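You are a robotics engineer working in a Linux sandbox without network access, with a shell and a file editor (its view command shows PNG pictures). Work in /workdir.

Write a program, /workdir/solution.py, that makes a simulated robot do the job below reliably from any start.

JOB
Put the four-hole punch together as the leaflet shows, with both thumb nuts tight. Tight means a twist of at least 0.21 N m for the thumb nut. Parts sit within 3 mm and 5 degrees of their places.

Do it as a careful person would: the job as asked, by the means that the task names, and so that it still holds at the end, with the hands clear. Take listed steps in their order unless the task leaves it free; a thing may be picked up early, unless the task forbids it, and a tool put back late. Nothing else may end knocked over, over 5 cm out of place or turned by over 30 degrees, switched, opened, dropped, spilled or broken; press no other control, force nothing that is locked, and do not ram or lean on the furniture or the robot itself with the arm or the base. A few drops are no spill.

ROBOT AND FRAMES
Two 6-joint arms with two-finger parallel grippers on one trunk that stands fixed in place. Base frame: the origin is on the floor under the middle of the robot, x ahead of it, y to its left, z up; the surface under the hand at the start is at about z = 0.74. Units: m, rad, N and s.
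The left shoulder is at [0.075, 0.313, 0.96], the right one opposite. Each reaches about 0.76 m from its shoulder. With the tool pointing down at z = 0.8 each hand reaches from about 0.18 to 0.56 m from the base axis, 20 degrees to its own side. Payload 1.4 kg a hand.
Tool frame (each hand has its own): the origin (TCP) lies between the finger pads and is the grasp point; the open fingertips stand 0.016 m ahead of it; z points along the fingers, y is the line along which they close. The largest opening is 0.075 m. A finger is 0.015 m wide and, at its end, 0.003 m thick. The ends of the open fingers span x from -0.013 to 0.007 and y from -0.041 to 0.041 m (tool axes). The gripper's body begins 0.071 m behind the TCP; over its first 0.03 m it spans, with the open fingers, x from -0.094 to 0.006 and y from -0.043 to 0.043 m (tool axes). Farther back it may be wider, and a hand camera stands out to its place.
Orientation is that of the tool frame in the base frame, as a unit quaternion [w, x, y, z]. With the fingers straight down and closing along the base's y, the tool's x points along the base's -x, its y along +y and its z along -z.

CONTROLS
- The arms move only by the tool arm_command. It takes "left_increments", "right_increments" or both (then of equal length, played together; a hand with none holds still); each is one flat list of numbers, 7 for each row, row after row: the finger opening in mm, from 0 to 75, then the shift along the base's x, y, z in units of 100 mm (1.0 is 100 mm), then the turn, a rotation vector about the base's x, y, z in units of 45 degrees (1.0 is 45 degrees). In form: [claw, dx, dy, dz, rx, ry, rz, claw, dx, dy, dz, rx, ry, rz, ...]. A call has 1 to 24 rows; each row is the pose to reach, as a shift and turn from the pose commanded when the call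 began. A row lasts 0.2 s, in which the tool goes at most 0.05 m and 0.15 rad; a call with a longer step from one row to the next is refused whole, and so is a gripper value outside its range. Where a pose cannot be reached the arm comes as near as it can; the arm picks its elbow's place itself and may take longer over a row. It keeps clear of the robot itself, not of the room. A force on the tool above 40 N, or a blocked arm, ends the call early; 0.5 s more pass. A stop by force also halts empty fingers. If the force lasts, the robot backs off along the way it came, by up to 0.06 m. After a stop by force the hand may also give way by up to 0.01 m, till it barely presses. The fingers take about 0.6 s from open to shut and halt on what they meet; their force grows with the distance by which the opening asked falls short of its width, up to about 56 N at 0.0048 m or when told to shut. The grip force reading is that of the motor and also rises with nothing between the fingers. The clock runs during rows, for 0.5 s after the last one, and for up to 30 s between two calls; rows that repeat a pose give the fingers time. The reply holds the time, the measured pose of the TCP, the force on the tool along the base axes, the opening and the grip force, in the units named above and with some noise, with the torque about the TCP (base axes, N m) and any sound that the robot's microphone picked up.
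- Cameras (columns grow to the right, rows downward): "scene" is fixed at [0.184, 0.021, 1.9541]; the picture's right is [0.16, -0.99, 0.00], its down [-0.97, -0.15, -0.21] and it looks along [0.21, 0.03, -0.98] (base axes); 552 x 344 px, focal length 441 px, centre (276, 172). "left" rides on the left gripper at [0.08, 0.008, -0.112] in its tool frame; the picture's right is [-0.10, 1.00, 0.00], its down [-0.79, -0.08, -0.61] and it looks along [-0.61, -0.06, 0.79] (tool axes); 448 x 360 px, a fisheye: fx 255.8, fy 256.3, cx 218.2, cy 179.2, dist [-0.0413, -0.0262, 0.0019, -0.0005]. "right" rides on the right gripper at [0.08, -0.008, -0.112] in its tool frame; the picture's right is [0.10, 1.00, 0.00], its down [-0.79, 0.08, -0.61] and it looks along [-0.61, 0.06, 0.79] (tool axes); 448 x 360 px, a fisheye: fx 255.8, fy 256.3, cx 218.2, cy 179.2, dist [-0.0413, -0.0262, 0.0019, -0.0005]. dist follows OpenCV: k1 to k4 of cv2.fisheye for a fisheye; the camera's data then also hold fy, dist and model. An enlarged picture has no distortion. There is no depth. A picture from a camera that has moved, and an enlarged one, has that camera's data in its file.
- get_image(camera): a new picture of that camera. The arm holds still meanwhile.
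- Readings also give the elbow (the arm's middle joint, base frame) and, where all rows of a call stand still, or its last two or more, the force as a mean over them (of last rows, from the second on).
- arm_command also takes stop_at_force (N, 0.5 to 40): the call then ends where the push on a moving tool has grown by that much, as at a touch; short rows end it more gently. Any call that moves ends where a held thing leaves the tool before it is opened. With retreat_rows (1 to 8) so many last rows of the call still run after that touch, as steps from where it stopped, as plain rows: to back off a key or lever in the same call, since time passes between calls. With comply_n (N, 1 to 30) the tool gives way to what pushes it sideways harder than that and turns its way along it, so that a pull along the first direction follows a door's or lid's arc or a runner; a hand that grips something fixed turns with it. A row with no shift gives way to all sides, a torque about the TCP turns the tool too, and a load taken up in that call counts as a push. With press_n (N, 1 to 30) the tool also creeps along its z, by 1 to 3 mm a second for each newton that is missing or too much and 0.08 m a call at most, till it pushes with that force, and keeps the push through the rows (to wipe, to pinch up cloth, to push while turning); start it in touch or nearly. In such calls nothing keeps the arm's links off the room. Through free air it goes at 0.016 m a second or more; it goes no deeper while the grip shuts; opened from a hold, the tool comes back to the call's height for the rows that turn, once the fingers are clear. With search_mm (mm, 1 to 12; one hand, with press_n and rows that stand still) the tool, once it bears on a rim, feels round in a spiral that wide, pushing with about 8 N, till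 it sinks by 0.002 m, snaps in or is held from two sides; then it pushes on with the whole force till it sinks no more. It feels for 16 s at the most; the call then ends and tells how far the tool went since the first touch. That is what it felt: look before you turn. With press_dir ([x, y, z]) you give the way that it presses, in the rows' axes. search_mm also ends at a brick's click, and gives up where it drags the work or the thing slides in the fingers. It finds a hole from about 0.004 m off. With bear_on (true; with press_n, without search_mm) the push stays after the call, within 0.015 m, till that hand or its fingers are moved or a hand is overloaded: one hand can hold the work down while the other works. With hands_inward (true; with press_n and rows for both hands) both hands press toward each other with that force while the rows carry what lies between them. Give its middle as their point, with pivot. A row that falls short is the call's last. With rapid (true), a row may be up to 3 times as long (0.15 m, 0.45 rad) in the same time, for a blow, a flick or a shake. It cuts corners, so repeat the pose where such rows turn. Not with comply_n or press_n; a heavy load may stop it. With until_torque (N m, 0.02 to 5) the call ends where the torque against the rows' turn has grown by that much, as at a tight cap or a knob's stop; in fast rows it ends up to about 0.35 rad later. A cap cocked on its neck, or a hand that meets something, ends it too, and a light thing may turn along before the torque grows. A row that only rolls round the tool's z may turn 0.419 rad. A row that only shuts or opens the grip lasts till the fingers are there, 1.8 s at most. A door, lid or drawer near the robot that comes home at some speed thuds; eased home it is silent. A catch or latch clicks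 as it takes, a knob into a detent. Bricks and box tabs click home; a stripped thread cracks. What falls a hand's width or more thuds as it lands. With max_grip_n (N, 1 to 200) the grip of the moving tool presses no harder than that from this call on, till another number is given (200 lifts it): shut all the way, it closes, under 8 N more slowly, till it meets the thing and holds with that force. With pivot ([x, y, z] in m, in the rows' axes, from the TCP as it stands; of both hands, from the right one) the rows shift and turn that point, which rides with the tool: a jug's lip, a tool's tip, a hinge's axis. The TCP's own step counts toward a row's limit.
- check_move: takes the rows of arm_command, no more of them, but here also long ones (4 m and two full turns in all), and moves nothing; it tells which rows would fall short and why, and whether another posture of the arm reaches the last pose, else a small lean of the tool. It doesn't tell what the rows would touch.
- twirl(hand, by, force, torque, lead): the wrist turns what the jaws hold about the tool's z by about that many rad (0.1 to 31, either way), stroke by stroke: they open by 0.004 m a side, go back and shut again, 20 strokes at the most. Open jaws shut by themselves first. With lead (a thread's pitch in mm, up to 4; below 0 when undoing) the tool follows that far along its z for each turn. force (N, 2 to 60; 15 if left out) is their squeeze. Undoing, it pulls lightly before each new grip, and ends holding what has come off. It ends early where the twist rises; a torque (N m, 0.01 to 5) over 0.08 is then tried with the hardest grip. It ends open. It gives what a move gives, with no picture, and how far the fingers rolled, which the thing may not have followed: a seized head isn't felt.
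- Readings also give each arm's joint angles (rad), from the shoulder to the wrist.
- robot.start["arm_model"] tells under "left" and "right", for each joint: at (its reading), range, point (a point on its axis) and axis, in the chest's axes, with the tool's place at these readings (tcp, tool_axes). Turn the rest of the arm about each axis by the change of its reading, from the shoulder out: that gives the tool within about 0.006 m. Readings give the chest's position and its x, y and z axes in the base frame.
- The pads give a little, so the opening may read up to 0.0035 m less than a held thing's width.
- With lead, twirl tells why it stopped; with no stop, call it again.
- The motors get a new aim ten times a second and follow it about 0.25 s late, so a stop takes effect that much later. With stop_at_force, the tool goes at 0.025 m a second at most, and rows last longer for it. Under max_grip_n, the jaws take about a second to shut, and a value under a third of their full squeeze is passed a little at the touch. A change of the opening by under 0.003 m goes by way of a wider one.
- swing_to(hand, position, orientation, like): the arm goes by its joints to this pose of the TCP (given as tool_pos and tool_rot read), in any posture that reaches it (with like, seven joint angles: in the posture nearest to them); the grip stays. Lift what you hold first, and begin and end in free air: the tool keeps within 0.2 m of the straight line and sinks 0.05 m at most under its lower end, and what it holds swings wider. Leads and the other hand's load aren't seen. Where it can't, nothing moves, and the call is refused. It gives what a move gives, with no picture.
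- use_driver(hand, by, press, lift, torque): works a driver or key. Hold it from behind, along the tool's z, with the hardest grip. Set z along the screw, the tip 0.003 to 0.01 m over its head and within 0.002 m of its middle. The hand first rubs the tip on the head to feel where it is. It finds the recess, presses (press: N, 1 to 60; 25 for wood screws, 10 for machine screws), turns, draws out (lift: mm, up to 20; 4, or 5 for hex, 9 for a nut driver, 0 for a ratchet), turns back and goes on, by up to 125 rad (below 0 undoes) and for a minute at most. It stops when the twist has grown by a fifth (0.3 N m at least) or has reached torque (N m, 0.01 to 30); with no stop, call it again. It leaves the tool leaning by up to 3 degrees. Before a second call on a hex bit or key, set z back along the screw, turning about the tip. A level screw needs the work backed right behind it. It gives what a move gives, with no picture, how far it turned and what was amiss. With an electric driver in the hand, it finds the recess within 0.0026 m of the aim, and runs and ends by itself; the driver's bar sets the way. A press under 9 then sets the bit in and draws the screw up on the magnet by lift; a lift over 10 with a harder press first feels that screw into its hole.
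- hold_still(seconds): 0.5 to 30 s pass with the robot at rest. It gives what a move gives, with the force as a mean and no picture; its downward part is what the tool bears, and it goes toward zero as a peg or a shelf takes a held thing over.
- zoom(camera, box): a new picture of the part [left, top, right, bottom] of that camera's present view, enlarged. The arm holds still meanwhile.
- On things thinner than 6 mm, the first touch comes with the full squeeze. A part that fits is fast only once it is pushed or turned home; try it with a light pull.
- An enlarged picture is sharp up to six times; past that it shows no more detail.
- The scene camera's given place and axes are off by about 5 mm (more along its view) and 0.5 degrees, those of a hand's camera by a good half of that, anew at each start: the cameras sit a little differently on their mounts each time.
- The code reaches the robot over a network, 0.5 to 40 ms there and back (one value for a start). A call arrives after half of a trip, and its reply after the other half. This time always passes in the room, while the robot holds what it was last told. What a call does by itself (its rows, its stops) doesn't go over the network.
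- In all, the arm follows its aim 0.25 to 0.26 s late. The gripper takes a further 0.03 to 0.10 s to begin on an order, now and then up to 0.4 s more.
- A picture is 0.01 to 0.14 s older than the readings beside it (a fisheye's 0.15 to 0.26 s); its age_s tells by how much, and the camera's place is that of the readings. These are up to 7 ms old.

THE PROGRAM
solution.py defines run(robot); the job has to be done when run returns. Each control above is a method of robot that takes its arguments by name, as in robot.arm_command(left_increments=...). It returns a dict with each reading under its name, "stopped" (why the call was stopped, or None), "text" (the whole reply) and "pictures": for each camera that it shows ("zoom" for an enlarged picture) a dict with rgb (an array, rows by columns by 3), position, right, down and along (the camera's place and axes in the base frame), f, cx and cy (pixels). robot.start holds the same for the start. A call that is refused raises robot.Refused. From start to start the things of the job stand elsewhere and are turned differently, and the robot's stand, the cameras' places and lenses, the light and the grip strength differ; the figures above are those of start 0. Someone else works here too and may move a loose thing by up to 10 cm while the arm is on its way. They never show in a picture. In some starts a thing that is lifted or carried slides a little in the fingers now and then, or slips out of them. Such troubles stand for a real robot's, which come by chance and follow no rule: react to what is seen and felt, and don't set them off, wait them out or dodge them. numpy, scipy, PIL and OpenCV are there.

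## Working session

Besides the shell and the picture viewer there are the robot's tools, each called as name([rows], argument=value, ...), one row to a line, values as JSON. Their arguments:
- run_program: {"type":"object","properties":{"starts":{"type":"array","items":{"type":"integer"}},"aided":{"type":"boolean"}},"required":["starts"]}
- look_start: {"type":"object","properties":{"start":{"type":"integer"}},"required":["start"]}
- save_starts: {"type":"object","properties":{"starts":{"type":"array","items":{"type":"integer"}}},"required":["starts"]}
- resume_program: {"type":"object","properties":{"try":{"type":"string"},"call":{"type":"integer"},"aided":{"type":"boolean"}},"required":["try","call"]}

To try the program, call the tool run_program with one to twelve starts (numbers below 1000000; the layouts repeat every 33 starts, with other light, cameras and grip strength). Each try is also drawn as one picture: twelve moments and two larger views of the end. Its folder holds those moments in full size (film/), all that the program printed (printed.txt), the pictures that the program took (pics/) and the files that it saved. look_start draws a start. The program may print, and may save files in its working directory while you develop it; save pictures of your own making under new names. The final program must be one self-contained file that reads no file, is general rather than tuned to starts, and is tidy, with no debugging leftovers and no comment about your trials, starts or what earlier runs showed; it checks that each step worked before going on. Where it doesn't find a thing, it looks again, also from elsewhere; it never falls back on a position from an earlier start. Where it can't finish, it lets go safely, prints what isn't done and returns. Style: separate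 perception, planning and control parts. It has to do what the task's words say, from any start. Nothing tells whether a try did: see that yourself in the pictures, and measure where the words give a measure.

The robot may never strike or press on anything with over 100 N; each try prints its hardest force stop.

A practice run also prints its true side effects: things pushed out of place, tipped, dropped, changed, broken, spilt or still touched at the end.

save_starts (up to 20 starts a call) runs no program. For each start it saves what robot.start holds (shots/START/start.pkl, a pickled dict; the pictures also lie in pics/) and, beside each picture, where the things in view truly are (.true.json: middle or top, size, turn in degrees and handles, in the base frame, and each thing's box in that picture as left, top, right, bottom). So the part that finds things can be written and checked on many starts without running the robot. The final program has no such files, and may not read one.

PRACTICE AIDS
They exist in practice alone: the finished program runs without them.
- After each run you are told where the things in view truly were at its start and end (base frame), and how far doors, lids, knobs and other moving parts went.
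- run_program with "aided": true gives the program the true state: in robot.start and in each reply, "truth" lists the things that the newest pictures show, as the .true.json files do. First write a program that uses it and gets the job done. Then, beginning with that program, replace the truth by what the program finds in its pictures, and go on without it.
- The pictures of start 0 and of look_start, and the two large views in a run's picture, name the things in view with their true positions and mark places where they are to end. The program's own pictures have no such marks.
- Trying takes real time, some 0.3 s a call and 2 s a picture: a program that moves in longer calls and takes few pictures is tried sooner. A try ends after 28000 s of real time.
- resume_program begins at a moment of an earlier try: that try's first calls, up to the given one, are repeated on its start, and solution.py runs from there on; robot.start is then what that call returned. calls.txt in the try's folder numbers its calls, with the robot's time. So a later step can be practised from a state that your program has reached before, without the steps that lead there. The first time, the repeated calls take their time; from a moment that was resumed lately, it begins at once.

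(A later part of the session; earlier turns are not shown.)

```bash
cd /workdir; grep -v "blob\|thing \|  close\| fit 0\|errors" runs/029_start2/log.txt | sed -n '14,200p' | sed -e 's/ sd \[.*//' -e 's/ yaw [-0-9.]* err/ err/' | cut -c1-175 | head -120
```

```text
   67   17  108 leaflet 0.37 0.62 [682.  -2.] [664.1  -6.4] -5
   67   28  108 CHECKPOINT survey call 108
   67   28  108 PICK guide bar right [ 447.2 -287.2  748. ] tilt 0 cost 1.3 pitch 8 final True
   97   28  112  bar 0.98 869 [ -0.4 -10.6   0.5   1.9   0.6  -2.5]
   97   28  112  bar 0.97 816 [-0.1 -2.7 -2.   0.6 -0.8 -0.3]
   97   28  112  delta [ -0.5 -13.3  -1.5   2.4  -0.2  -2.8] no truth
  114   28  118 balance [ 0.8 -4.6  3.6 -3.2 -1.6 -0.1] weight [  4.    1.8 -18.6]
  114   28  119  ref 0.82 1482 [  1.8   0.  -11.    3.9   1.4   1.4]
  116   28  121  held [ 0.1  0.  12.6] [ 0.9  8.7  1.2  0.5  0.2 -1.7] 0.97 no truth
  116   28  122  ref 1.00 407 [ 4.7  0.1  5.3 -2.1 -0.1  1.8]
  120   28  123   settled [-2.7 -1.3 -1.2  0.8  0.3 54.1]
  122   28  125  held [ 0.5  0.2 10.9] [ 0.7 17.4  3.2  0.2 -0.  -0.3] 0.98 no truth
  122   28  125   gap [46.1 40.9] [-4.6 23.1 -1.7 -0.8  0.8 43.5] [-0.8, -1.2, -2.0]
  134   28  129  held [ 0.6  0.2 10.7] [ 0.5  1.5  0.3  0.1  0.  -0.1] 0.96 no truth
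  134   28  129   gap [36.6 38.2] [-2.7  1.5  2.1 -2.   0.3 37.4] [1.8, 1.8, -3.6]
  139   28  131  held [ 0.7  0.2 10.6] [ 0.6  7.3  0.3  0.2 -0.  -0.3] 0.97 no truth
  139   28  131   gap [16.1 17.3] [-3.4  3.   3.1 -2.2  0.  16.7] [-0.6, -0.1, -3.0]
  144   29  133  held [ 0.9  0.2 10.3] [ 0.6  0.5 -0.2  0.   0.  -0. ] 0.96 no truth
  144   29  133   gap [-1.6  2.5] [-2.5 -6.5  0.5 -1.  -0.4  0.4] [-0.4, 0.1, -0.3]
  148   29  137  ref 1.00 501 [1.9 0.3 4.9 0.2 0.5 0.7]
  148   29  137  done 0.97 [ 3.   0.6 -3.2 -0.1 -1.1  0.3] [-1.5  2.1] no truth
  148   29  137 CHECKPOINT guide_bar call 137
  155   29  139 PICK spring left [364.5 298.4 758.3] tilt 0 cost 0.9 pitch 0 final True
  161   29  143  delta [ 5.3 -4.8 -0.   2.1  0.3 -4.4] truth [368. 299. 759.] tilt 0 err [-1.5 -0.4 -5.2]
  174   30  149  held [-1.6  0.  12.3] [  6.3 -28.7   0.7  -1.4  -0.1  -2.6] 0.86 truth [458.  92. 812.] tilt 1 err [-0.9 -3.3 -1.8]
  174   30  150  ref 0.74 370 [ 1.2  3.8 -1.4  1.1 -2.5  1.5]
  179   30  151   settled [-2.5 -1.2 -0.1 -0.3 -0.7  8.1]
  180   30  152   gap [1.5 1.5] [ 3.7 -2.8 -1.7  0.3 -0.7  1.5] [-0.2, -0.3, 4.4]
  182   30  153   gap [2. 2.] [ 5.4 -3.8 -2.8  1.5 -0.9  2. ] [1.6, -1.0, 2.8]
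  186   30  157  ref 0.86 349 [-1.4  4.5 -3.9 -0.2  0.5  1.2]
  186   30  157  done 0.63 [19.1 22.7 -0.   1.9  1.2 -0. ] [-0.1 -0.1] truth [460.  91. 785.] tilt 13 err [ 1.9 -1.9 -0.3]
  193   30  159 PICK spring right [306.2  57.3 753.3] tilt 0 cost 1.0 pitch 0 final True
  202   30  164  delta [-1.5 -6.2  0.  -0.5  4.4 -0.7] truth [306.  58. 753.] tilt 0 err [-0.3  3.7 -0.5]
  214   30  170  held [-1.  -0.  12.5] [ 1.3 14.7 -0.1 -1.7  0.3 -0.3] 0.80 truth [ 463. -153.  814.] tilt 1 err [ 2.7  4.4 -4.7]
  214   30  171  ref 0.81 282 [-0.7  0.1 -1.6  1.1  0.8  2.5]
  219   31  172   settled [ 3.4  0.5 -2.6 -0.7  0.6  7.2]
  221   31  173   gap [-1.9 -1.9] [ 1.9 -0.9  0.2 -0.2  0.9 -1.9] [-0.1, -0.7, 3.2]
  222   31  174   gap [-1.7 -1.7] [ 0.5 -2.3  0.2 -0.1  1.2 -1.7] [1.1, 0.4, 2.8]
  226   31  178  ref 0.92 416 [ 1.7  0.3 -0.1 -0.6  0.2  0.7]
  226   31  178  done 0.41 [ 0.4  1.7  0.  -3.9  3.7  0.1] [0.1 0.1] truth [ 458. -135.  781.] tilt 90 err [  2.2 -10.1   4.3]
  232   31  180 PICK spring left [395.2 415.  753.7] tilt 0 cost 1.3 pitch 0 final True
  238   31  184  delta [-5.9 -5.8 -0.  -0.5  0.4  1.7] truth [400. 413. 753.] tilt 0 err [-5.5  2.4  2.4]
  252   31  190  held [-1.   0.  12.6] [  3.7 -32.4   0.5  -4.5  -0.3   4.2] 0.85 truth [456.  11. 804.] tilt 1 err [-0.3 -3.8 -1. ]
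  252   31  191  ref 0.91 777 [-8.2  7.4 -3.1  0.4 -3.2  2.7]
  256   31  192   settled [ 2.9 -2.4 -3.8  0.7  0.7  9.7]
  258   31  193   gap [1.8 1.8] [-0.7 -0.9 -0.2  1.  -0.5  1.8] [0.2, -0.6, 3.8]
  270   31  196   gap [-1.1 -1.1] [ 6.   5.3 -2.1  1.9 -0.9 -1.1] [0.4, 0.6, 0.9]
  271   31  197   gap [-1.4 -1.4] [-2.9  4.4 -2.1  2.2 -0.8 -1.4] [0.9, 0.6, 3.2]
  275   31  201  ref 0.86 576 [-3.4  2.7  4.4 -1.1  0.5  0.7]
  275   31  201  done 0.69 [ 12.8 -10.9  -0.   -0.2   1.3  -0. ] [-0. -0.] truth [459.  11. 784.] tilt 0 err [ 0.3 -2.4  1.3]
  275   31  201 PICK spring left [688.6 326.2 752.5] tilt 0 cost 6.2 pitch 37 final True
  282   32  205  delta [ 4.6 -5.4 -0.   2.2 -1.4 -1.6] truth [691. 322. 753.] tilt 0 err [-0.3  2.7 -2.1]
  295   32  211  in hand wide 0.73 -> 0.75 [-1.2 89.   5.  -3.4 -0.1  7.5]
  295   32  211  held [ 3.1  0.  14.1] [-1.4 84.7  4.6 -3.3 -0.1  7.3] 0.73 truth [459. -69. 808.] tilt 1 err [ 8.8 -8.2 -2.1]
  295   32  212  ref 0.84 702 [-6.8 -1.   5.9  0.1 -2.8  3.6]
  300   32  213   settled [-1.2  3.7  3.1 -0.7  1.1  8.6]
  302   32  214   gap [-0.4 -0.4] [-1.6 -4.  -0.4 -0.5 -0.3 -0.4] [-0.5, 0.1, 2.8]
  303   32  215   gap [-0.2 -0.2] [ 0.3 -3.5  0.2 -0.5 -1.4 -0.2] [1.5, -0.6, 2.6]
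  307   32  219  ref 0.81 630 [-3.   3.  -2.1 -0.6 -0.8  1.3]
  307   32  219  done 0.63 [-1.3 -3.  -0.  -3.3  1.5  0.2] [0.2 0.2] truth [453. -65. 787.] tilt 0 err [ 5.1 -6.8  0.1]
  307   32  219 CHECKPOINT spring call 219
  314   33  221 PICK pin right [ 238.6 -395.   765.5] tilt 0 cost 0.8 pitch 0 final True
  319   33  225  delta [ 4.2 18.  -0.1  0.1  0.2  0.5] truth [ 238. -393.  764.] tilt 0 err [ 1.2 -1.9  1.9]
  332   33  231  in hand wide 0.62 -> 0.69 [ -7.5 -12.   -0.7  -2.6   0.4   3.1]
  332   33  231  held [-2.2  0.  29. ] [-8.2  4.2 -0.2 -1.6  0.5  2.7] 0.62 truth [ 461. -151.  838.] tilt 1 err [ 2.6  2.3 -1.2]
  332   33  232  ref 0.92 380 [-0.7  7.9  4.2  0.3  1.5  2.4]
  338   33  234   settled [ 2.9  0.1 -1.6 -0.8  0.3 15.8]
  340   33  235   gap [1.2 1.2] [ 0.   0.5 -1.6 -0.4  0.7  1.2] [0.2, 0.5, -0.4]
  341   33  236   gap [-8.5 -8.5] [ 1.2 -1.1 -0.3 -0.8  1.6 -8.5] [-1.7, -1.3, -0.3]
  346   33  240  ref 0.92 345 [ 0.9  6.  -2.9  0.3 -0.5  0.7]
  346   33  240  done 0.51 [ -9.9 -11.7   0.    1.1  -6.2  -0. ] [-0. -0.] truth [ 461. -151.  775.] tilt 5 err [ 4.  -3.7 10.6]
  346   34  240 PICK pin right [ 539.2 -197.   764.8] tilt 0 cost 1.4 pitch 0 final True
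  349   34  244  delta [-10.1   1.6   0.    1.9   0.1   1.5] truth [ 538. -197.  764.] tilt 0 err [3.1 0.3 2.3]
  361   34  250  in hand wide 0.69 -> 0.74 [13.  -4.5  0.2 -2.7 -0.4  3.7]
  361   34  250  held [-0.4 -0.  27.5] [11.7 -1.6 -0.2 -2.3 -0.3  3.4] 0.69 truth [458. -71. 831.] tilt 0 err [1.9 2.8 0.5]
  361   34  251  ref 0.52 669 [-1.2  3.5  1.8  0.4 -1.3  1.3]
  367   34  253   settled [ 5.   0.2 -5.3 -1.2  1.2 15.4]
  368   34  254   gap [10. 10.] [ 2.2  0.9 -2.5  0.   0.7 10. ] [-0.6, -0.8, 4.7]
  380   34  257   gap [-3. -3.] [ 0.4 -7.4  0.1  3.5  0.3 -3. ] [-0.9, -1.4, -0.2]
  382   34  258   gap [-8.4 -8.4] [ 1.  -4.5  1.8  4.6  0.1 -8.4] [-0.5, -0.9, 1.3]
  386   34  262  ref 0.80 389 [ 2.1  3.9  1.5 -0.6  0.5 -0.3]
  386   34  262  done 0.47 [24.6  7.9 -0.   1.1 -2.1 -0.1] [-0.1 -0.1] truth [460. -72. 775.] tilt 5 err [ 3.1 -1.2  8.4]
  386   34  262 PICK pin right [ 647.6 -366.9  764.3] tilt 0 cost 4.2 pitch 30 final True
  392   35  266  delta [ 2.4 19.8 -0.1  1.4 -1.  -1.7] truth [ 646. -368.  764.] tilt 0 err [ 3.4  0.  -1.5]
  405   35  272  held [11.2 -0.  28.3] [-6.5 -8.8 14.7 -0.2  0.8  1.1] 0.93 truth [457.   7. 835.] tilt 0 err [ 2.8  2.5 -0.2]
  405   35  273  ref 0.72 668 [ 3.5 -2.8 -2.5  0.5  1.6  2.9]
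  411   35  275   settled [-4.2  3.4  1.9 -1.3 -0.3 15.8]
  413   35  276   gap [8.9 8.9] [-1.3  0.1  2.6 -1.2  0.2  8.9] [-1.1, -0.4, 2.4]
  425   35  279   gap [0.2 0.2] [ 7.3 -1.3  2.8 -0.7 -1.9  0.2] [2.6, 3.0, 0.4]
  426   35  280   gap [-1.1 -1.1] [10.9 -2.8  3.7 -0.4 -1.  -1.1] [-0.3, 0.4, 3.3]
  430   35  284  ref 0.82 681 [ 5.2 -1.   0.1  0.2 -1.2  0.1]
  430   35  284  done 0.76 [ 0.6 26.   0.  -1.4 -0.1 -0.2] [-0.2 -0.2] truth [459.   9. 784.] tilt 0 err [1.4 1.5 1.4]
  430   35  284 PICK pin right [ 678.5 -466.5  764.2] tilt 0 cost 6.5 pitch 37 final True
  436   35  288  delta [-1.5  4.9 -0.   3.1 -1.8 -2.5] truth [ 676. -468.  764.] tilt 0 err [ 5.7 -0.3 -2.3]
  450   35  294  held [14.2  0.  26.9] [  3.6   6.6 -11.2   0.6  -0.2  -1. ] 0.99 truth [455.  87. 841.] tilt 1 err [2.2 1.6 0.9]
  450   36  295  ref 0.91 413 [ 4.  -0.3 -6.4  1.3 -0.1  3.3]
  456   36  297   settled [ 0.8 11.8  0.1 -2.5 -0.5 14.8]
  458   36  298   gap [2.3 2.3] [ 3.2 -0.7 -1.4 -0.4  0.1  2.3] [0.6, 1.1, -0.3]
  459   36  299   gap [0.9 0.9] [ 1.8 -4.2 -1.9  0.6  0.9  0.9] [-0.5, 0.0, 3.1]
  463   36  303  ref 0.96 393 [ 1.5 -1.7  1.5 -0.4  0.6  0.2]
  463   36  303  done 0.53 [10.1 14.5  0.   5.6  0.4  0.1] [0.1 0.1] truth [462.  88. 786.] tilt 9 err [3.7 3.  0.1]
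  463   36  303 CHECKPOINT pin call 303
  463   36  303 PICK handle bar right [ 431.7 -340.5  750. ] tilt 0 cost 1.4 pitch 8 final True
  469   36  307  bar 0.99 593 [-0.1  9.1  0.8 -0.8 -0.1  1.8]
  469   36  307  bar 0.99 562 [-0.2  6.6  1.   2.5 -0.3 -0.9]
  469   36  307  delta [-0.3 15.7  1.9  1.7 -0.3  0.9] no truth
  485   36  313 balance [-0.6 -5.2  6.2 -5.9 -4.5  1. ] weight [  2.6  -0.6 -32.5]
  485   36  314  ref 0.59 1698 [ 0.7 -2.5 -0.7 -1.3  1.6  2.8]
  487   36  316  held [-0.   0.   8.4] [-0.1 -3.1 -3.  -0.9  0.  -0.4] 0.99 no truth
  487   36  317  ref 0.00 0 [0. 0. 0. 0. 0. 0.]
  492   36  318   settled [-5.4  2.4 -2.9 -1.3 -1.2 13.5]
  493   36  320  held [-0.9  0.   8. ] [ 0.1 -5.   1.3 -1.5  0.  -0.1] 1.00 no truth
  493   36  320   gap [3.1 9. ] [-23.9 -17.9  -3.8   4.2  -5.7   6.1] [0.4, 0.0, 1.9]
  505   36  324  held [-2.3  0.   7.9] [ 0.   1.1 -0.7  1.5  0.   0. ] 0.98 no truth
  505   36  324   gap [2.9 4.5] [-8.7 -4.4  4.8  1.3 -4.1  3.7] [-1.5, -0.9, 1.7]
  507   37  326  held [-0.8  0.1  7.9] [ 0.6 -5.1  1.5  0.9  0.3  1.8] 0.98 no truth
  507   37  327  ref 0.00 0 [0. 0. 0. 0. 0. 0.]
  511   37  328   settled [-4.6  0.5 -2.1 -0.7 -1.2 12.5]
  513   37  330  held [0.1 0.4 9.7] [-0.6 10.3 -1.3 -0.1 -0.3 -1.6] 1.00 no truth
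  513   37  330   gap [4.3 2.5] [-5.6  6.5 -0.9 -0.6 -1.6  3.4] [0.5, -0.4, -1.6]
```

```bash
cd /workdir; sed -n 95,274p src/b_shapes.py
```

```text
    def corners(self):
        return np.vstack(self.pieces)

    @cached_property
    def skin(self):
        """Points all over the surface, a good centimetre apart."""
        points = []
        for box in self.boxes:
            block = grid(*[np.linspace(low, high, 2 + int((high - low) / (13 * MM))) for low, high in box])
            points.append(block[np.isclose(block[..., None], box).any((1, 2))])
        for x, y, bottom, top, radius in self.cylinders:
            points += [self._circle(x, y, z, radius)[0][::3]
                       for z in np.linspace(bottom, top, 2 + int((top - bottom) / (13 * MM)))]
        return np.vstack(points)

    @cached_property
    def bounds(self):
        return grid(*zip(self.corners.min(0), self.corners.max(0)))

    @cached_property
    def middle(self):
        return self.bounds.mean(0)

    @cached_property
    def height(self):
        return self.corners[:, 2].max()


# What a pixel can show.
HIDDEN, BARE, BLUE, YELLOW, RED, WOOD, STEEL, BLACK = range(8)


@dataclass(frozen=True, eq=False)
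class Kind:
    """A sort of thing: its shape, the materials it may show, and how it is held.

    The fingers close on the width, with their tips at the grip height above its lower face.
    """

    name: str
    shape: Shape
    materials: tuple
    count: int = 1
    width: float = 0.0
    grip: float = 0.0
    reversible: bool = False
    weight: float = 0.0

    @property
    def small(self):
        return not len(self.shape.boxes)


# The frame of a bar lies under the middle of its row of holes, with x along the row.
HOLES = (-120, -40, 40, 120)
STUDS = (-158, 158)
BASE = Kind("base", Shape([(-180, 180, -58, 32, 0, 16)], [(x, 0, 16, 65, 3.95) for x in STUDS],
                          [(x, 0, 16, 5.3) for x in HOLES]), (BLUE, STEEL, BLACK), 1, 90 * MM)
BED = Kind("paper bed", Shape([(-172, 172, -36, 22, 0, 10), (-140, 140, 14.3, 22, 10, 18.5)], (),
                              [(x, 0, 10, 9.85) for x in HOLES] + [(x, 0, 10, 4.8) for x in STUDS]),
           (YELLOW, WOOD), 1, 58 * MM, 2.5 * MM, weight=2.0)
GUIDE = Kind("guide bar", Shape([(-172, 172, -13, 13, 0, 16)], (),
                                [(x, 0, 16, 9) for x in HOLES] + [(x, 0, 13, 3.3) for x in HOLES]
                                + [(x, 0, 16, 4.8) for x in STUDS]),
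             (STEEL, BLACK, BLUE), 1, 26 * MM, 3 * MM, True, weight=3.0)
HANDLE = Kind("handle bar", Shape([(-138, 138, -15.5, 15.5, 0, 20)]), (RED, WOOD), 1, 31 * MM, 3 * MM, True,
              weight=1.5)

# The frame of a small part lies in the middle of its lower face, with z along its axis.
DIE = Kind("die", Shape((), [(0, 0, 0, 7, 5), (0, 0, 7, 17, 9.1)], [(0, 0, 0, 3.15), (0, 0, 17, 3.15)],
                        bevels=[(0.8, 0), (0.6, 0.6)]), (STEEL, BLACK), 4, 18 * MM, 9 * MM)
COLLAR = Kind("collar", Shape((), [(0, 0, 0, 12, 11)], [(0, 0, 0, 5.1), (0, 0, 12, 5.1)], bevels=0.4),
              (BLACK, STEEL), 2, 22 * MM, 3 * MM, True)
NUT = Kind("thumb nut", Shape((), [(0, 0, 0, 4, 8), (0, 0, 4, 13, 14)], [(0, 0, 0, 4.2), (0, 0, 13, 4.2)],
                              bevels=[(0, 0), (0, 0.6)]), (YELLOW, WOOD, BLACK), 2, 28 * MM, 4 * MM)
SPRING = Kind("spring", Shape((), [(0, 0, 0, 26, 7.4)], bevels=0.4), (YELLOW, WOOD, BLACK), 4, 15 * MM, 11 * MM, True)
PIN = Kind("pin", Shape((), [(0, 0, 0, 37, 3), (0, 0, 37, 49, 7.9)], bevels=[(0.9, 0), (0, 1.3)]),
           (BLACK, STEEL), 4, 16 * MM, 39 * MM)
BARS = (BASE, BED, GUIDE, HANDLE)
SMALL_PARTS = (DIE, COLLAR, NUT, SPRING, PIN)

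# What else stands on the table.
SLOTS = (-50, 0, 50, 100)
PLATE = (-125, 125, -45, 45, 0, 5)
DIE_RACK = Kind("die rack", Shape([PLATE, (-75, 125, -41, -6.5, 5, 13)], [(x, 25, 5, 22, 3.5) for x in SLOTS],
                                  [(x, -24, 13, 5.3) for x in SLOTS]), (WOOD,))
PIN_RACK = Kind("pin rack", Shape([PLATE, (-75, 125, -17, 17, 5, 27)], (), [(x, 0, 27, 3.4) for x in SLOTS]),
                (WOOD,))
LEAFLET = Kind("leaflet", Shape([(0, 3, -210, 210, 0, 297)], lines=(
    [((0, -200, z), (0, 200, z)) for z in (94, 186)] + [((0, y, 94), (0, y, 280)) for y in (-100.5, 0, 100.5)]
    + [((0, -194, z), (0, -60, z)) for z in (28, 62)] + [((0, y, 28), (0, y, 62)) for y in (-194, -60)])),
    (BLUE, YELLOW, RED, WOOD, STEEL, BLACK))
LEAFLET_LEAN = pose(about(1, 0.51))
TRUNK = Kind("robot", Shape([(-200, 167, -437, 437, 56, 122)], [(60, y, 122, 280, 55) for y in (-300, 300)]),
             (BLUE, STEEL, BLACK))


@dataclass(eq=False)
class Thing:
    """Something at a place; once it is seated it belongs to the punch."""

    kind: Kind
    place: np.ndarray
    seated: bool = False

    @property
    def shape(self):
        return self.kind.shape

    @property
    def middle(self):
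        return carry(self.place, self.shape.middle)

    @property
    def bulk(self):
        """The middle of a bar, or of the thick piece of a small part."""
        return carry(self.place, self.shape.cylinders[-1, 2:4].mean() * UP) if self.kind.small else self.middle

    @property
    def bounds(self):
        return carry(self.place, self.shape.bounds)

    @property
    def corners(self):
        return carry(self.place, self.shape.corners)

    @property
    def pieces(self):
        return [carry(self.place, piece) for piece in self.shape.pieces]

    @property
    def tilt(self):
        return angle_between(self.place[:3, 2], UP)

    def hides(self, points, eye, margin=0.8 * MM):
        back = inverse(self.place)
        return self.shape.hides(carry(back, points), carry(back, eye), margin)

    def contains(self, points, margin):
        return self.hides(points, points + 1e-6, margin)


class Gripper:
    """The hand's shape in the tool frame."""

    # Sections of a finger from its tip back: z, x of the far edge, x of the near edge, thickness.
    SECTIONS = np.array([(16, -7, 6, 2.8), (0, -19, 6.5, 5.5), (-10, -28, 7, 7.5), (-25, -45, 7, 14),
                         (-40, -70, 7, 21), (-50, -96, 7, 25), (-62, -96, 7, 26)]) * MM
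    BODY = Shape([(-96, 7, -46, 46, -84, -60), (-92, -60, -16, 16, -115, -85), (-15, 85, -5, 5, -128, -117)],
                 [(-44, 0, -190, -85, 31)])
    CAMERA = Shape([(-14, 14, -14, 14, -24, 0)])

    @classmethod
    def finger_pieces(cls, opening):
        pieces = []
        for side in (-1, 1):
            rings = [grid([far, near], side * (opening / 2 + np.array([0, thickness])), [z])
                     for z, far, near, thickness in cls.SECTIONS]
            pieces += [np.vstack(pair) for pair in zip(rings, rings[1:])]
        return pieces

    @classmethod
    def finger_skin(cls, opening):
        points = []
        for z in np.array([16, 13, 10, 6, 2, -3, -9, -16, -24, -32, -41, -50]) * MM:
            far, near, thickness = (np.interp(-z, -cls.SECTIONS[:, 0], cls.SECTIONS[:, i]) for i in (1, 2, 3))
            across = np.linspace(far, near, 4 + int((near - far) / (16 * MM)))
            points.append(grid(across, np.outer([-1, 1], [opening / 2, opening / 2 + thickness]).ravel(), [z]))
        return np.vstack(points)

    @classmethod
    def body_skin(cls, mount):
        return np.vstack([cls.BODY.skin, carry(mount, cls.CAMERA.skin)])

    @staticmethod
    def finger_outline(opening):
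        """The edges of both fingers that stand out in the hand's camera."""
        corners = np.array([(-45, 0, -35), (-6.5, 0, 16), (5.5, 0, 16), (5.5, 2.5, 16), (6, 7, -10), (6.5, 15, -29)])
        chains = [(corners + [0, opening / MM / 2, 0]) * [1, side, 1] for side in (-1, 1)]
        return Shape(lines=[line for chain in chains for line in zip(chain, chain[1:])])
```

```bash
cd /workdir; ls runs/029_start2/dbg/*.jpg | sed -n 1,45p | xargs -n1 basename | tr '\n' ' '; cat src/e_vclose.py; cat dev/sheet.py
```

```text
0001_pre.jpg 0002_ref.jpg 0003_held.jpg 0004_ref.jpg 0005_held.jpg 0006_held.jpg 0007_held.jpg 0008_held.jpg 0009_ref.jpg 0010_done.jpg 0011_pre.jpg 0012_held.jpg 0013_ref.jpg 0014_ref.jpg 0015_done.jpg 0016_pre.jpg 0017_held.jpg 0018_ref.jpg 0019_ref.jpg 0020_done.jpg 0021_pre.jpg 0022_held.jpg 0023_ref.jpg 0024_ref.jpg 0025_done.jpg 0026_pre.jpg 0027_held.jpg 0028_ref.jpg 0029_ref.jpg 0030_done.jpg 0031_pre.jpg 0032_held.jpg 0033_ref.jpg 0034_ref.jpg 0035_done.jpg 0036_pre.jpg 0037_held.jpg 0038_ref.jpg 0039_ref.jpg 0040_done.jpg 0041_pre.jpg 0042_held.jpg 0043_ref.jpg 0044_ref.jpg 0045_done.jpg from e_scene import *  #DBG


# =============================================================================
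# Perception: close looks
# =============================================================================

def with_new_axis(thing, fitted):
    """The pose of a small part moved onto a fitted one, without spinning it about its axis."""
    axis, fitted = thing.place[:3, 2], Thing(thing.kind, fitted)
    rotation = rotation_onto(axis, fitted.place[:3, 2])
    return shift(fitted.bulk) @ pose(rotation) @ shift(-thing.bulk) @ thing.place


def small_part_closely(views, thing, others):
    """The pose of a loose small part, as the last of some close views shows it; None if it isn't there."""
    inspection = Inspection(views, others)
    freedom = 0.15 if abs(thing.place[2, 2]) < 0.99 else 0.01
    guess = inspection.with_axis(thing.kind, thing.place[:3, 2], thing.bulk)
    guess = guess and inspection.polish(guess, freedom)
    if guess: log(' close %.0f c%.2f e%.2f' % (guess.evidence, guess.colour, guess.edges), np.array(guess.nudges).ravel())  #DBG
    if not (guess and guess.clear):
        guess = inspection.identify(thing.bulk, [thing.kind])
        log(' identify', ' | '.join('t%.0f %.0f c%.2f e%.2f' % (np.degrees(g.thing.tilt), g.evidence, g.colour, g.edges) for g in inspection.ranking[:3]))  #DBG
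    if guess is None:
        return None
    fit = refine(views[-1:], thing.shape, guess.thing.place, [0.01] * 3 + [0.003, 0.003, 0.001], 2 * MM, others)
    log(' fit %.2f' % fit.share, twist_between(guess.thing.place, fit.place) * 1e3)  #DBG
    return with_new_axis(thing, fit.place)


def bar_closely(views, thing, others):
    """The pose of a loose bar, followed from view to view; None if it isn't there."""
    place = thing.place
    for view, reach in zip(views, (10 * MM, 3 * MM)):
        fit = locate([view], thing.shape, place, [0.01, 0.01, 0.03, reach, reach, 0.003], reach, others, 3 * reach)
        log(' bar %.2f %.0f' % (fit.share, fit.length * 1e3), twist_between(place, fit.place) * 1e3)  #DBG
        if fit.share < 0.55:
            return None
        place = fit.place
    return place


def pose_in_hand(shot, held):
    """Fit a held part, expected at a pose in the tool frame; it may have slid and swung between the pads."""
    hand = Gripper.finger_pieces(shot.opening + 2 * MM) + Gripper.BODY.pieces[:1]
    views = [View(picture, shot.model.mount, hand=hand) for picture in shot.pictures]
    fit = locate(views, held.shape, held.place, [0.01, 0.05, 0.02, 0.003, 0.001, 0.003], 4 * MM, level=False)
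    if fit.share < 0.75:
        slides = np.arange(-6, 7) * 2 * MM
        swings = np.arange(-6, 7) * (0.09 if held.kind.small else 0.025)
        twists = grid([0], swings, [0], slides, [0], slides)
        centred = shift(held.bulk) @ pose(turn(twists[:, :3]), twists[:, 3:]) @ shift(-held.bulk) @ held.place
        scores = edge_scores(views, held.shape, held.place, twist_between(held.place, centred), 2 * MM)
        scores *= 1 - 0.1 * np.square(twists / np.abs(twists).max(0).clip(MM)).sum(1)
        fits = [refine(views, held.shape, place, [0.01, 0.15, 0.02, 0.004, 0.001, 0.004], 2 * MM)
                for place in centred[np.argsort(-scores)[:8]]]
        best = max(fits, key=lambda other: other.share)
        log(' in hand wide %.2f -> %.2f' % (fit.share, best.share), twist_between(held.place, best.place) * 1e3)  #DBG
        fit = best if best.share > fit.share + 0.1 else fit
    show('held', views, [Thing(held.kind, fit.place)], '%.2f' % fit.share)  #DBG
    return fit
import sys,glob
from PIL import Image, ImageDraw
def sheet(fs,out,cols=3,scale=1.0):
    ims=[Image.open(f).convert('RGB') for f in fs]
    w=int(max(i.width for i in ims)*scale); h=int(max(i.height for i in ims)*scale)
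    rows=(len(ims)+cols-1)//cols
    W=Image.new('RGB',(w*cols,h*rows))
    for i,(im,f) in enumerate(zip(ims,fs)):
        if scale!=1: im=im.resize((int(im.width*scale),int(im.height*scale)),Image.LANCZOS)
        ImageDraw.Draw(im).text((3,3),f.split('/')[-1][:-4],fill=(255,0,255))
        W.paste(im,(w*(i%cols),h*(i//cols)))
    W.save(out)
if __name__=='__main__':
    out=sys.argv[1]; cols=int(sys.argv[2]); scale=float(sys.argv[3])
    sheet(sys.argv[4:],out,cols,scale)
```

```bash
cd /workdir; cat src/c_vision.py
```

```text
from b_shapes import *  #DBG


# =============================================================================
# Perception: pictures, colours and edges
# =============================================================================

def paint_hull(image, pixels, value):
    cv2.fillConvexPoly(image, cv2.convexHull(np.round(pixels * 8).astype(np.int32)), value, shift=3)


class View:
    """An enlarged picture with its camera's pose, the table's colour in it and a mask of the hand."""

    DIRECTIONS = 8

    def __init__(self, picture, camera, table=None, hand=()):
        self.rgb = np.asarray(picture["rgb"])
        self.focal = float(picture["f"])
        self.centre = np.array([picture["cx"], picture["cy"]]) - 0.5
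        self.camera = camera
        self.table = table
        self.masked = self.silhouette(hand, 2 + 0.006 * self.focal)
        self._edge_maps = {}

    def crop(self, points, margin):
        """The part of the view within a margin, in metres, around some points."""
        pixels, size = self.project(points), np.array(self.rgb.shape[1::-1])
        spare = margin / self.pixel_size(np.mean(points, 0)) + 8
        low = np.clip(pixels.min(0) - spare, 0, size - 32).astype(int)
        high = np.clip(pixels.max(0) + spare, low + 32, size).astype(int)
        window = np.s_[low[1]:high[1], low[0]:high[0]]
        cx, cy = self.centre - low + 0.5
        part = View(dict(rgb=self.rgb[window], f=self.focal, cx=cx, cy=cy), self.camera, self.table)
        part.masked = self.masked[window]
        if self.table is not None:
            part.materials = self.materials[window]
        return part

    def nudged(self, pixels):
        """The view with all that it projects moved by so many pixels."""
        view = copy.copy(self)
        view.centre = self.centre + pixels
        return view

    @property
    def eye(self):
        return self.camera[:3, 3]

    def local(self, points):
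        return (np.asarray(points) - self.eye) @ self.camera[:3, :3]

    def project(self, points):
        local = self.local(points)
        return self.centre + self.focal * local[..., :2] / np.maximum(local[..., 2:], 5 * MM)

    def rays(self, pixels):
        slopes = (np.asarray(pixels, float) - self.centre) / self.focal
        return unit(np.concatenate([slopes, np.ones_like(slopes[..., :1])], -1) @ self.camera[:3, :3].T)

    def ground(self, pixels, height):
        """Where the pixels' rays meet the level plane at that height."""
        rays = self.rays(pixels)
        return self.eye + rays * ((height - self.eye[2]) / np.minimum(rays[..., 2:], -1e-3))

    def pixel_size(self, point):
        return max(self.local(point)[2], 0.02) / self.focal

    def takes_in(self, thing):
        """Whether some of a thing may lie in the picture."""
        pixels = self.project(thing.bounds)
        return (pixels.min(0) < self.rgb.shape[1::-1]).all() and (pixels.max(0) > 0).all()

    def silhouette(self, pieces, margin=0):
        """A mask of convex pieces, grown by the margin in pixels."""
        mask = np.zeros(self.rgb.shape[:2], np.uint8)
        for corners in pieces:
            if self.local(corners)[:, 2].max() > 5 * MM:
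                paint_hull(mask, self.project(corners), 1)
        size = 2 * int(round(margin)) + 1
        return cv2.dilate(mask, np.ones((size, size), np.uint8)) > 0

    def shows(self, pixels):
        """Which pixels lie inside the picture and not on the hand."""
        height, width = self.rgb.shape[:2]
        inside = (pixels > 2).all(-1) & (pixels < [width - 3, height - 3]).all(-1)
        return inside & ~self.at(self.masked, pixels)

    def at(self, image, pixels):
        """The values of a picture-sized array at the nearest pixels."""
        columns = np.clip(pixels[..., 0] + 0.5, 0, image.shape[1] - 1).astype(int)
        rows = np.clip(pixels[..., 1] + 0.5, 0, image.shape[0] - 1).astype(int)
        return image[rows, columns]

    @cached_property
    def materials(self):
        """The material at each pixel, judged by its colour against the table's."""
        tone = np.log((cv2.GaussianBlur(self.rgb, (0, 0), 0.8).astype(np.float32) + 6) / np.float32(self.table + 6))
        tone = cv2.transform(tone, np.float32([[1, 0, -1], [1, -1, 0], [1 / 3, 1 / 3, 1 / 3]]))
        samples = tone[::6, ::6].reshape(-1, 3)
        bare = (np.abs(samples) < [0.15, 0.1, 0.6]).all(1)
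        if bare.mean() > 0.2:
            tone -= np.median(samples[bare], 0)
        warm, red, light = cv2.split(tone)
        materials = np.full(warm.shape, BARE, np.uint8)
        materials[(warm < -0.1) | (light > 0.45)] = STEEL
        materials[(light < -0.8) & (warm < 0.12)] = BLACK
        materials[(warm < -0.38) & (red < -0.15) & (light < -0.25)] = BLUE
        materials[(warm > 0.25) & (red > 0.11)] = WOOD
        materials[(warm > 0.22) & (red < 0.33 * warm)] = YELLOW
        materials[(red > 0.45) & (red > 0.7 * warm)] = RED
        materials[self.masked] = HIDDEN
        return materials

    def unexplained(self, things):
        """The materials, with those that known things account for hidden."""
        materials = self.materials.copy()
        for thing in things:
            if thing.kind.materials == (WOOD,) or not self.takes_in(thing):
                continue
            margin = min(2.5 * MM / self.pixel_size(thing.middle), 10) + 1
            covered = self.silhouette(thing.pieces, margin)
            own = np.isin(np.arange(8), thing.kind.materials + (BARE,))
            materials[covered] = np.where(own, HIDDEN, np.arange(8))[materials[covered]]
        return materials

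    @cached_property
    def smooth(self):
        return cv2.GaussianBlur(np.sqrt(self.rgb.astype(np.float32) / 255), (0, 0), 0.8)

    @cached_property
    def _gradient(self):
        """The strength of the edge at each pixel, and twice its direction as a unit vector."""
        gx = cv2.Sobel(self.smooth, cv2.CV_32F, 1, 0, scale=1 / 8)
        gy = cv2.Sobel(self.smooth, cv2.CV_32F, 0, 1, scale=1 / 8)
        add = np.ones((1, 3), np.float32)
        cosine, sine = cv2.transform(gx * gx - gy * gy, add), cv2.transform(2 * gx * gy, add)
        square = cv2.magnitude(cosine, sine) + 1e-12
        return np.sqrt(square), cosine / square, sine / square

    @cached_property
    def faint(self):
        """The strength of an edge that just stands out from the grain."""
        return max(0.008, 2.5 * float(np.median(self._gradient[0][::4, ::4])))

    def edge_maps(self, scale):
        """For each direction, a map (shrunk by the scale) of how near such an edge lies."""
        if scale not in self._edge_maps:
            strength, cosine, sine = self._gradient
            clear = strength ** 2 / (strength ** 2 + (2 * self.faint) ** 2)
            maps = []
            for angle in np.arange(self.DIRECTIONS) * 2 * np.pi / self.DIRECTIONS:
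                agree = np.maximum(cosine * float(np.cos(angle)) + sine * float(np.sin(angle)), 0)
                pooled = cv2.dilate(clear * agree ** 3, np.ones((scale, scale), np.uint8),
                                    anchor=(0, 0))[::scale, ::scale]
                maps.append(cv2.GaussianBlur(pooled, (3, 3), 0.7))
            self._edge_maps[scale] = np.array(maps)
        return self._edge_maps[scale]

    def nearest_edges(self, pixels, normals, reach):
        """The offset along each normal to the most likely edge, and that edge's strength."""
        steps = np.arange(-np.ceil(reach) - 2, np.ceil(reach) + 3)
        lines = (pixels[:, None] + normals[:, None] * steps[:, None]).astype(np.float32)
        profile = cv2.remap(self.smooth, lines[..., 0], lines[..., 1], cv2.INTER_LINEAR,
                            borderMode=cv2.BORDER_REPLICATE)
        slope = np.sqrt(np.square(profile[:, 2:] - profile[:, :-2]).sum(2)) / 2
        before, here, after = slope[:, :-2], slope[:, 1:-1], slope[:, 2:]
        merit = np.sqrt(here) * np.exp(-0.5 * (steps[2:-2] / reach) ** 2) * (here >= before) * (here >= after)
        index = np.arange(len(pixels)), merit.argmax(1)
        before, here, after = before[index], here[index], after[index]
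        offsets = steps[2:-2][index[1]] + 0.5 * (before - after) / np.minimum(before - 2 * here + after, -1e-9)
        _, cosine, sine = self._gradient
        found = pixels + normals * offsets[:, None]
        agree = (self.at(cosine, found) * (normals[:, 0] ** 2 - normals[:, 1] ** 2)
                 + self.at(sine, found) * 2 * normals[:, 0] * normals[:, 1])
        return offsets, here * (merit[index] > 0) * (agree > 0.5)


@dataclass
class Trace:
    """The points of a shape's edges that one view can show."""

    view: View
    points: np.ndarray
    pixels: np.ndarray
    normals: np.ndarray
    lengths: np.ndarray

    @classmethod
    def of(cls, view, shape, place, others=()):
        points, steps = shape.edges(carry(inverse(place), view.eye))
        points, steps = carry(place, points), steps @ place[:3, :3].T
        keep = view.shows(view.project(points)) & (view.local(points)[:, 2] > 0.02)
        points, steps = points[keep], steps[keep]
        for other in others:
            if len(points) and view.takes_in(other):
                keep = ~other.hides(points, view.eye)
                points, steps = points[keep], steps[keep]
        along = view.project(points + steps / 2) - view.project(points - steps / 2)
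        return cls(view, points, view.project(points), unit(along)[:, ::-1] * [-1, 1],
                   np.linalg.norm(along, axis=1))

    def thinned(self, most):
        step = 1 + len(self.points) // most
        return Trace(self.view, self.points[::step], self.pixels[::step], self.normals[::step],
                     self.lengths[::step] * step)

    def support(self, pixels, tolerance):
        """The length of edge that the picture bears out, for each of many places of the points."""
        scale = int(np.clip(np.ceil(tolerance / self.view.pixel_size(self.points.mean(0))), 2, 12))
        maps = self.view.edge_maps(scale)
        angles = np.arctan2(self.normals[:, 1], self.normals[:, 0])
        bins = np.round(angles / np.pi * len(maps)).astype(int) % len(maps)
        cells = np.clip((pixels + 0.5) / scale, 0, np.array(maps.shape[:0:-1]) - 1).astype(int)
        return maps[bins, cells[..., 1], cells[..., 0]] @ self.lengths

    def gradient(self):
        """How far each point moves along its normal, in pixels, for a shift in space."""
        local = self.view.local(self.points)
        slope = (self.normals * local[:, :2]).sum(1) / local[:, 2]
        return (np.c_[self.normals, -slope] * self.view.focal / local[:, 2:]) @ self.view.camera[:3, :3].T


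@dataclass
class Fit:
    """A pose found from edges, how well they fix it, and the share of them that was there."""

    place: np.ndarray
    information: np.ndarray
    share: float
    length: float


def edge_scores(views, shape, place, twists, step, others=()):
    """How well the pictures' edges agree with the shape at each of many nearby poses."""
    total, weight = np.zeros(len(twists)), 1e-9
    moves = twisted(place, twists) @ inverse(place)
    for view in views:
        trace = Trace.of(view, shape, place, others).thinned(250)
        if len(trace.points):
            points = trace.points @ moves[:, :3, :3].transpose(0, 2, 1) + moves[:, None, :3, 3]
            total += trace.support(view.project(points), step)
            weight += trace.lengths.sum()
    return total / weight


def refine(views, shape, place, spread, reach, others=(), expected=None):
    """Fit a shape's pose to the edges that lie within reach of it.

    The spread holds the standard deviations, in turn and shift, of the pose around the expected one.
    """
    expected = place if expected is None else expected
    prior = np.diag(1 / np.asarray(spread, float) ** 2)
    fit = Fit(place, np.zeros((6, 6)), 0.0, 0.0)
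    for part in (1, 0.6, 0.35, 0.2, 0):
        rows = []
        for view in views:
            trace = Trace.of(view, shape, fit.place, others)
            if len(trace.points):
                size = view.pixel_size(trace.points.mean(0))
                span = max(2.0, 0.3 * MM / size, part * reach / size)
                offsets, strengths = view.nearest_edges(trace.pixels, trace.normals, span)
                gradient = trace.gradient()
                trust = np.clip(strengths / view.faint - 0.7, 0, 2) / 2
                rows.append(np.c_[np.cross(trace.points - fit.place[:3, 3], gradient), gradient, offsets,
                                  trust, trace.lengths, np.full(len(trust), span), np.full(len(trust), size)])
        if not rows:
            break
        rows = np.vstack(rows)
        jacobian, (offsets, trust, lengths, spans, sizes) = rows[:, :6], rows[:, 6:].T
        worth = trust * lengths / np.maximum(8, 3 * MM / sizes) / np.maximum(1, 0.15 * MM / sizes) ** 2
        pull = prior @ twist_between(fit.place, expected)
        twist = np.zeros(6)
        for softness in (1.0, 0.5, 0.3, 0.25, 0.25):
            errors = offsets - jacobian @ twist
            weights = worth / (1 + (errors / np.maximum(0.7, softness * spans)) ** 2)
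            information = jacobian.T @ (jacobian * weights[:, None])
            twist = np.linalg.solve(information + prior, jacobian.T @ (weights * offsets) + pull)
        found = (trust > 0.15) & (np.abs(errors) < np.maximum(1.2, 0.35 * MM / sizes))
        fit = Fit(twisted(fit.place, twist), information, lengths @ found / lengths.sum(), lengths @ sizes)
    return fit


def locate(views, shape, place, spread, reach, others=(), swing=0.0, level=True):
    """Find a shape that lies within reach of a pose, turned about z by no more than the swing."""
    while reach > 2.5 * MM:
        step = reach / 5
        shifts = np.arange(-5, 6) * step
        count = int(np.ceil(swing * 0.12 / step))
        twists = grid([0], [0], np.linspace(-swing, swing, 2 * count + 1), shifts, shifts, [0] if level else shifts)
        scores = edge_scores(views, shape, place, twists, step, others)
        scores *= 1 - 0.03 * np.sum(twists[:, 3:] ** 2, 1) / reach ** 2
        place = twisted(place, twists[scores.argmax()])
        reach, swing = 1.1 * step, swing / max(count, 1)
    return refine(views, shape, place, spread, max(reach, 2 * MM), others)


def table_colour(views):
    """The colour of the table: the commonest light one over its middle."""
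    spots = grid(np.linspace(0.28, 0.66, 40), np.linspace(-0.55, 0.55, 100), [TABLE])
    colours = []
    for view in views:
        pixels = view.project(spots)
        colours.append(view.at(view.rgb, pixels[view.shows(pixels)]).astype(float))
    colours = np.vstack(colours)
    brightness = colours.sum(1)
    return np.median(colours[brightness >= np.percentile(brightness, 50)], 0)
```

```bash
cd /workdir; d=runs/029_start2/dbg; python3 dev/sheet.py /tmp/s.png 4 0.75 $d/0012_held.jpg $d/0013_ref.jpg $d/0015_done.jpg $d/0017_held.jpg $d/0018_ref.jpg $d/0020_done.jpg $d/0022_held.jpg $d/0025_done.jpg $d/0027_held.jpg $d/0028_ref.jpg $d/0030_done.jpg $d/0042_held.jpg; python3 -c "
from PIL import Image; print(Image.open('/tmp/s.png').size, Image.open('/workdir/runs/029_start2/dbg/0012_held.jpg').size)"
```

```text
(1344, 1008) (448, 448)
```

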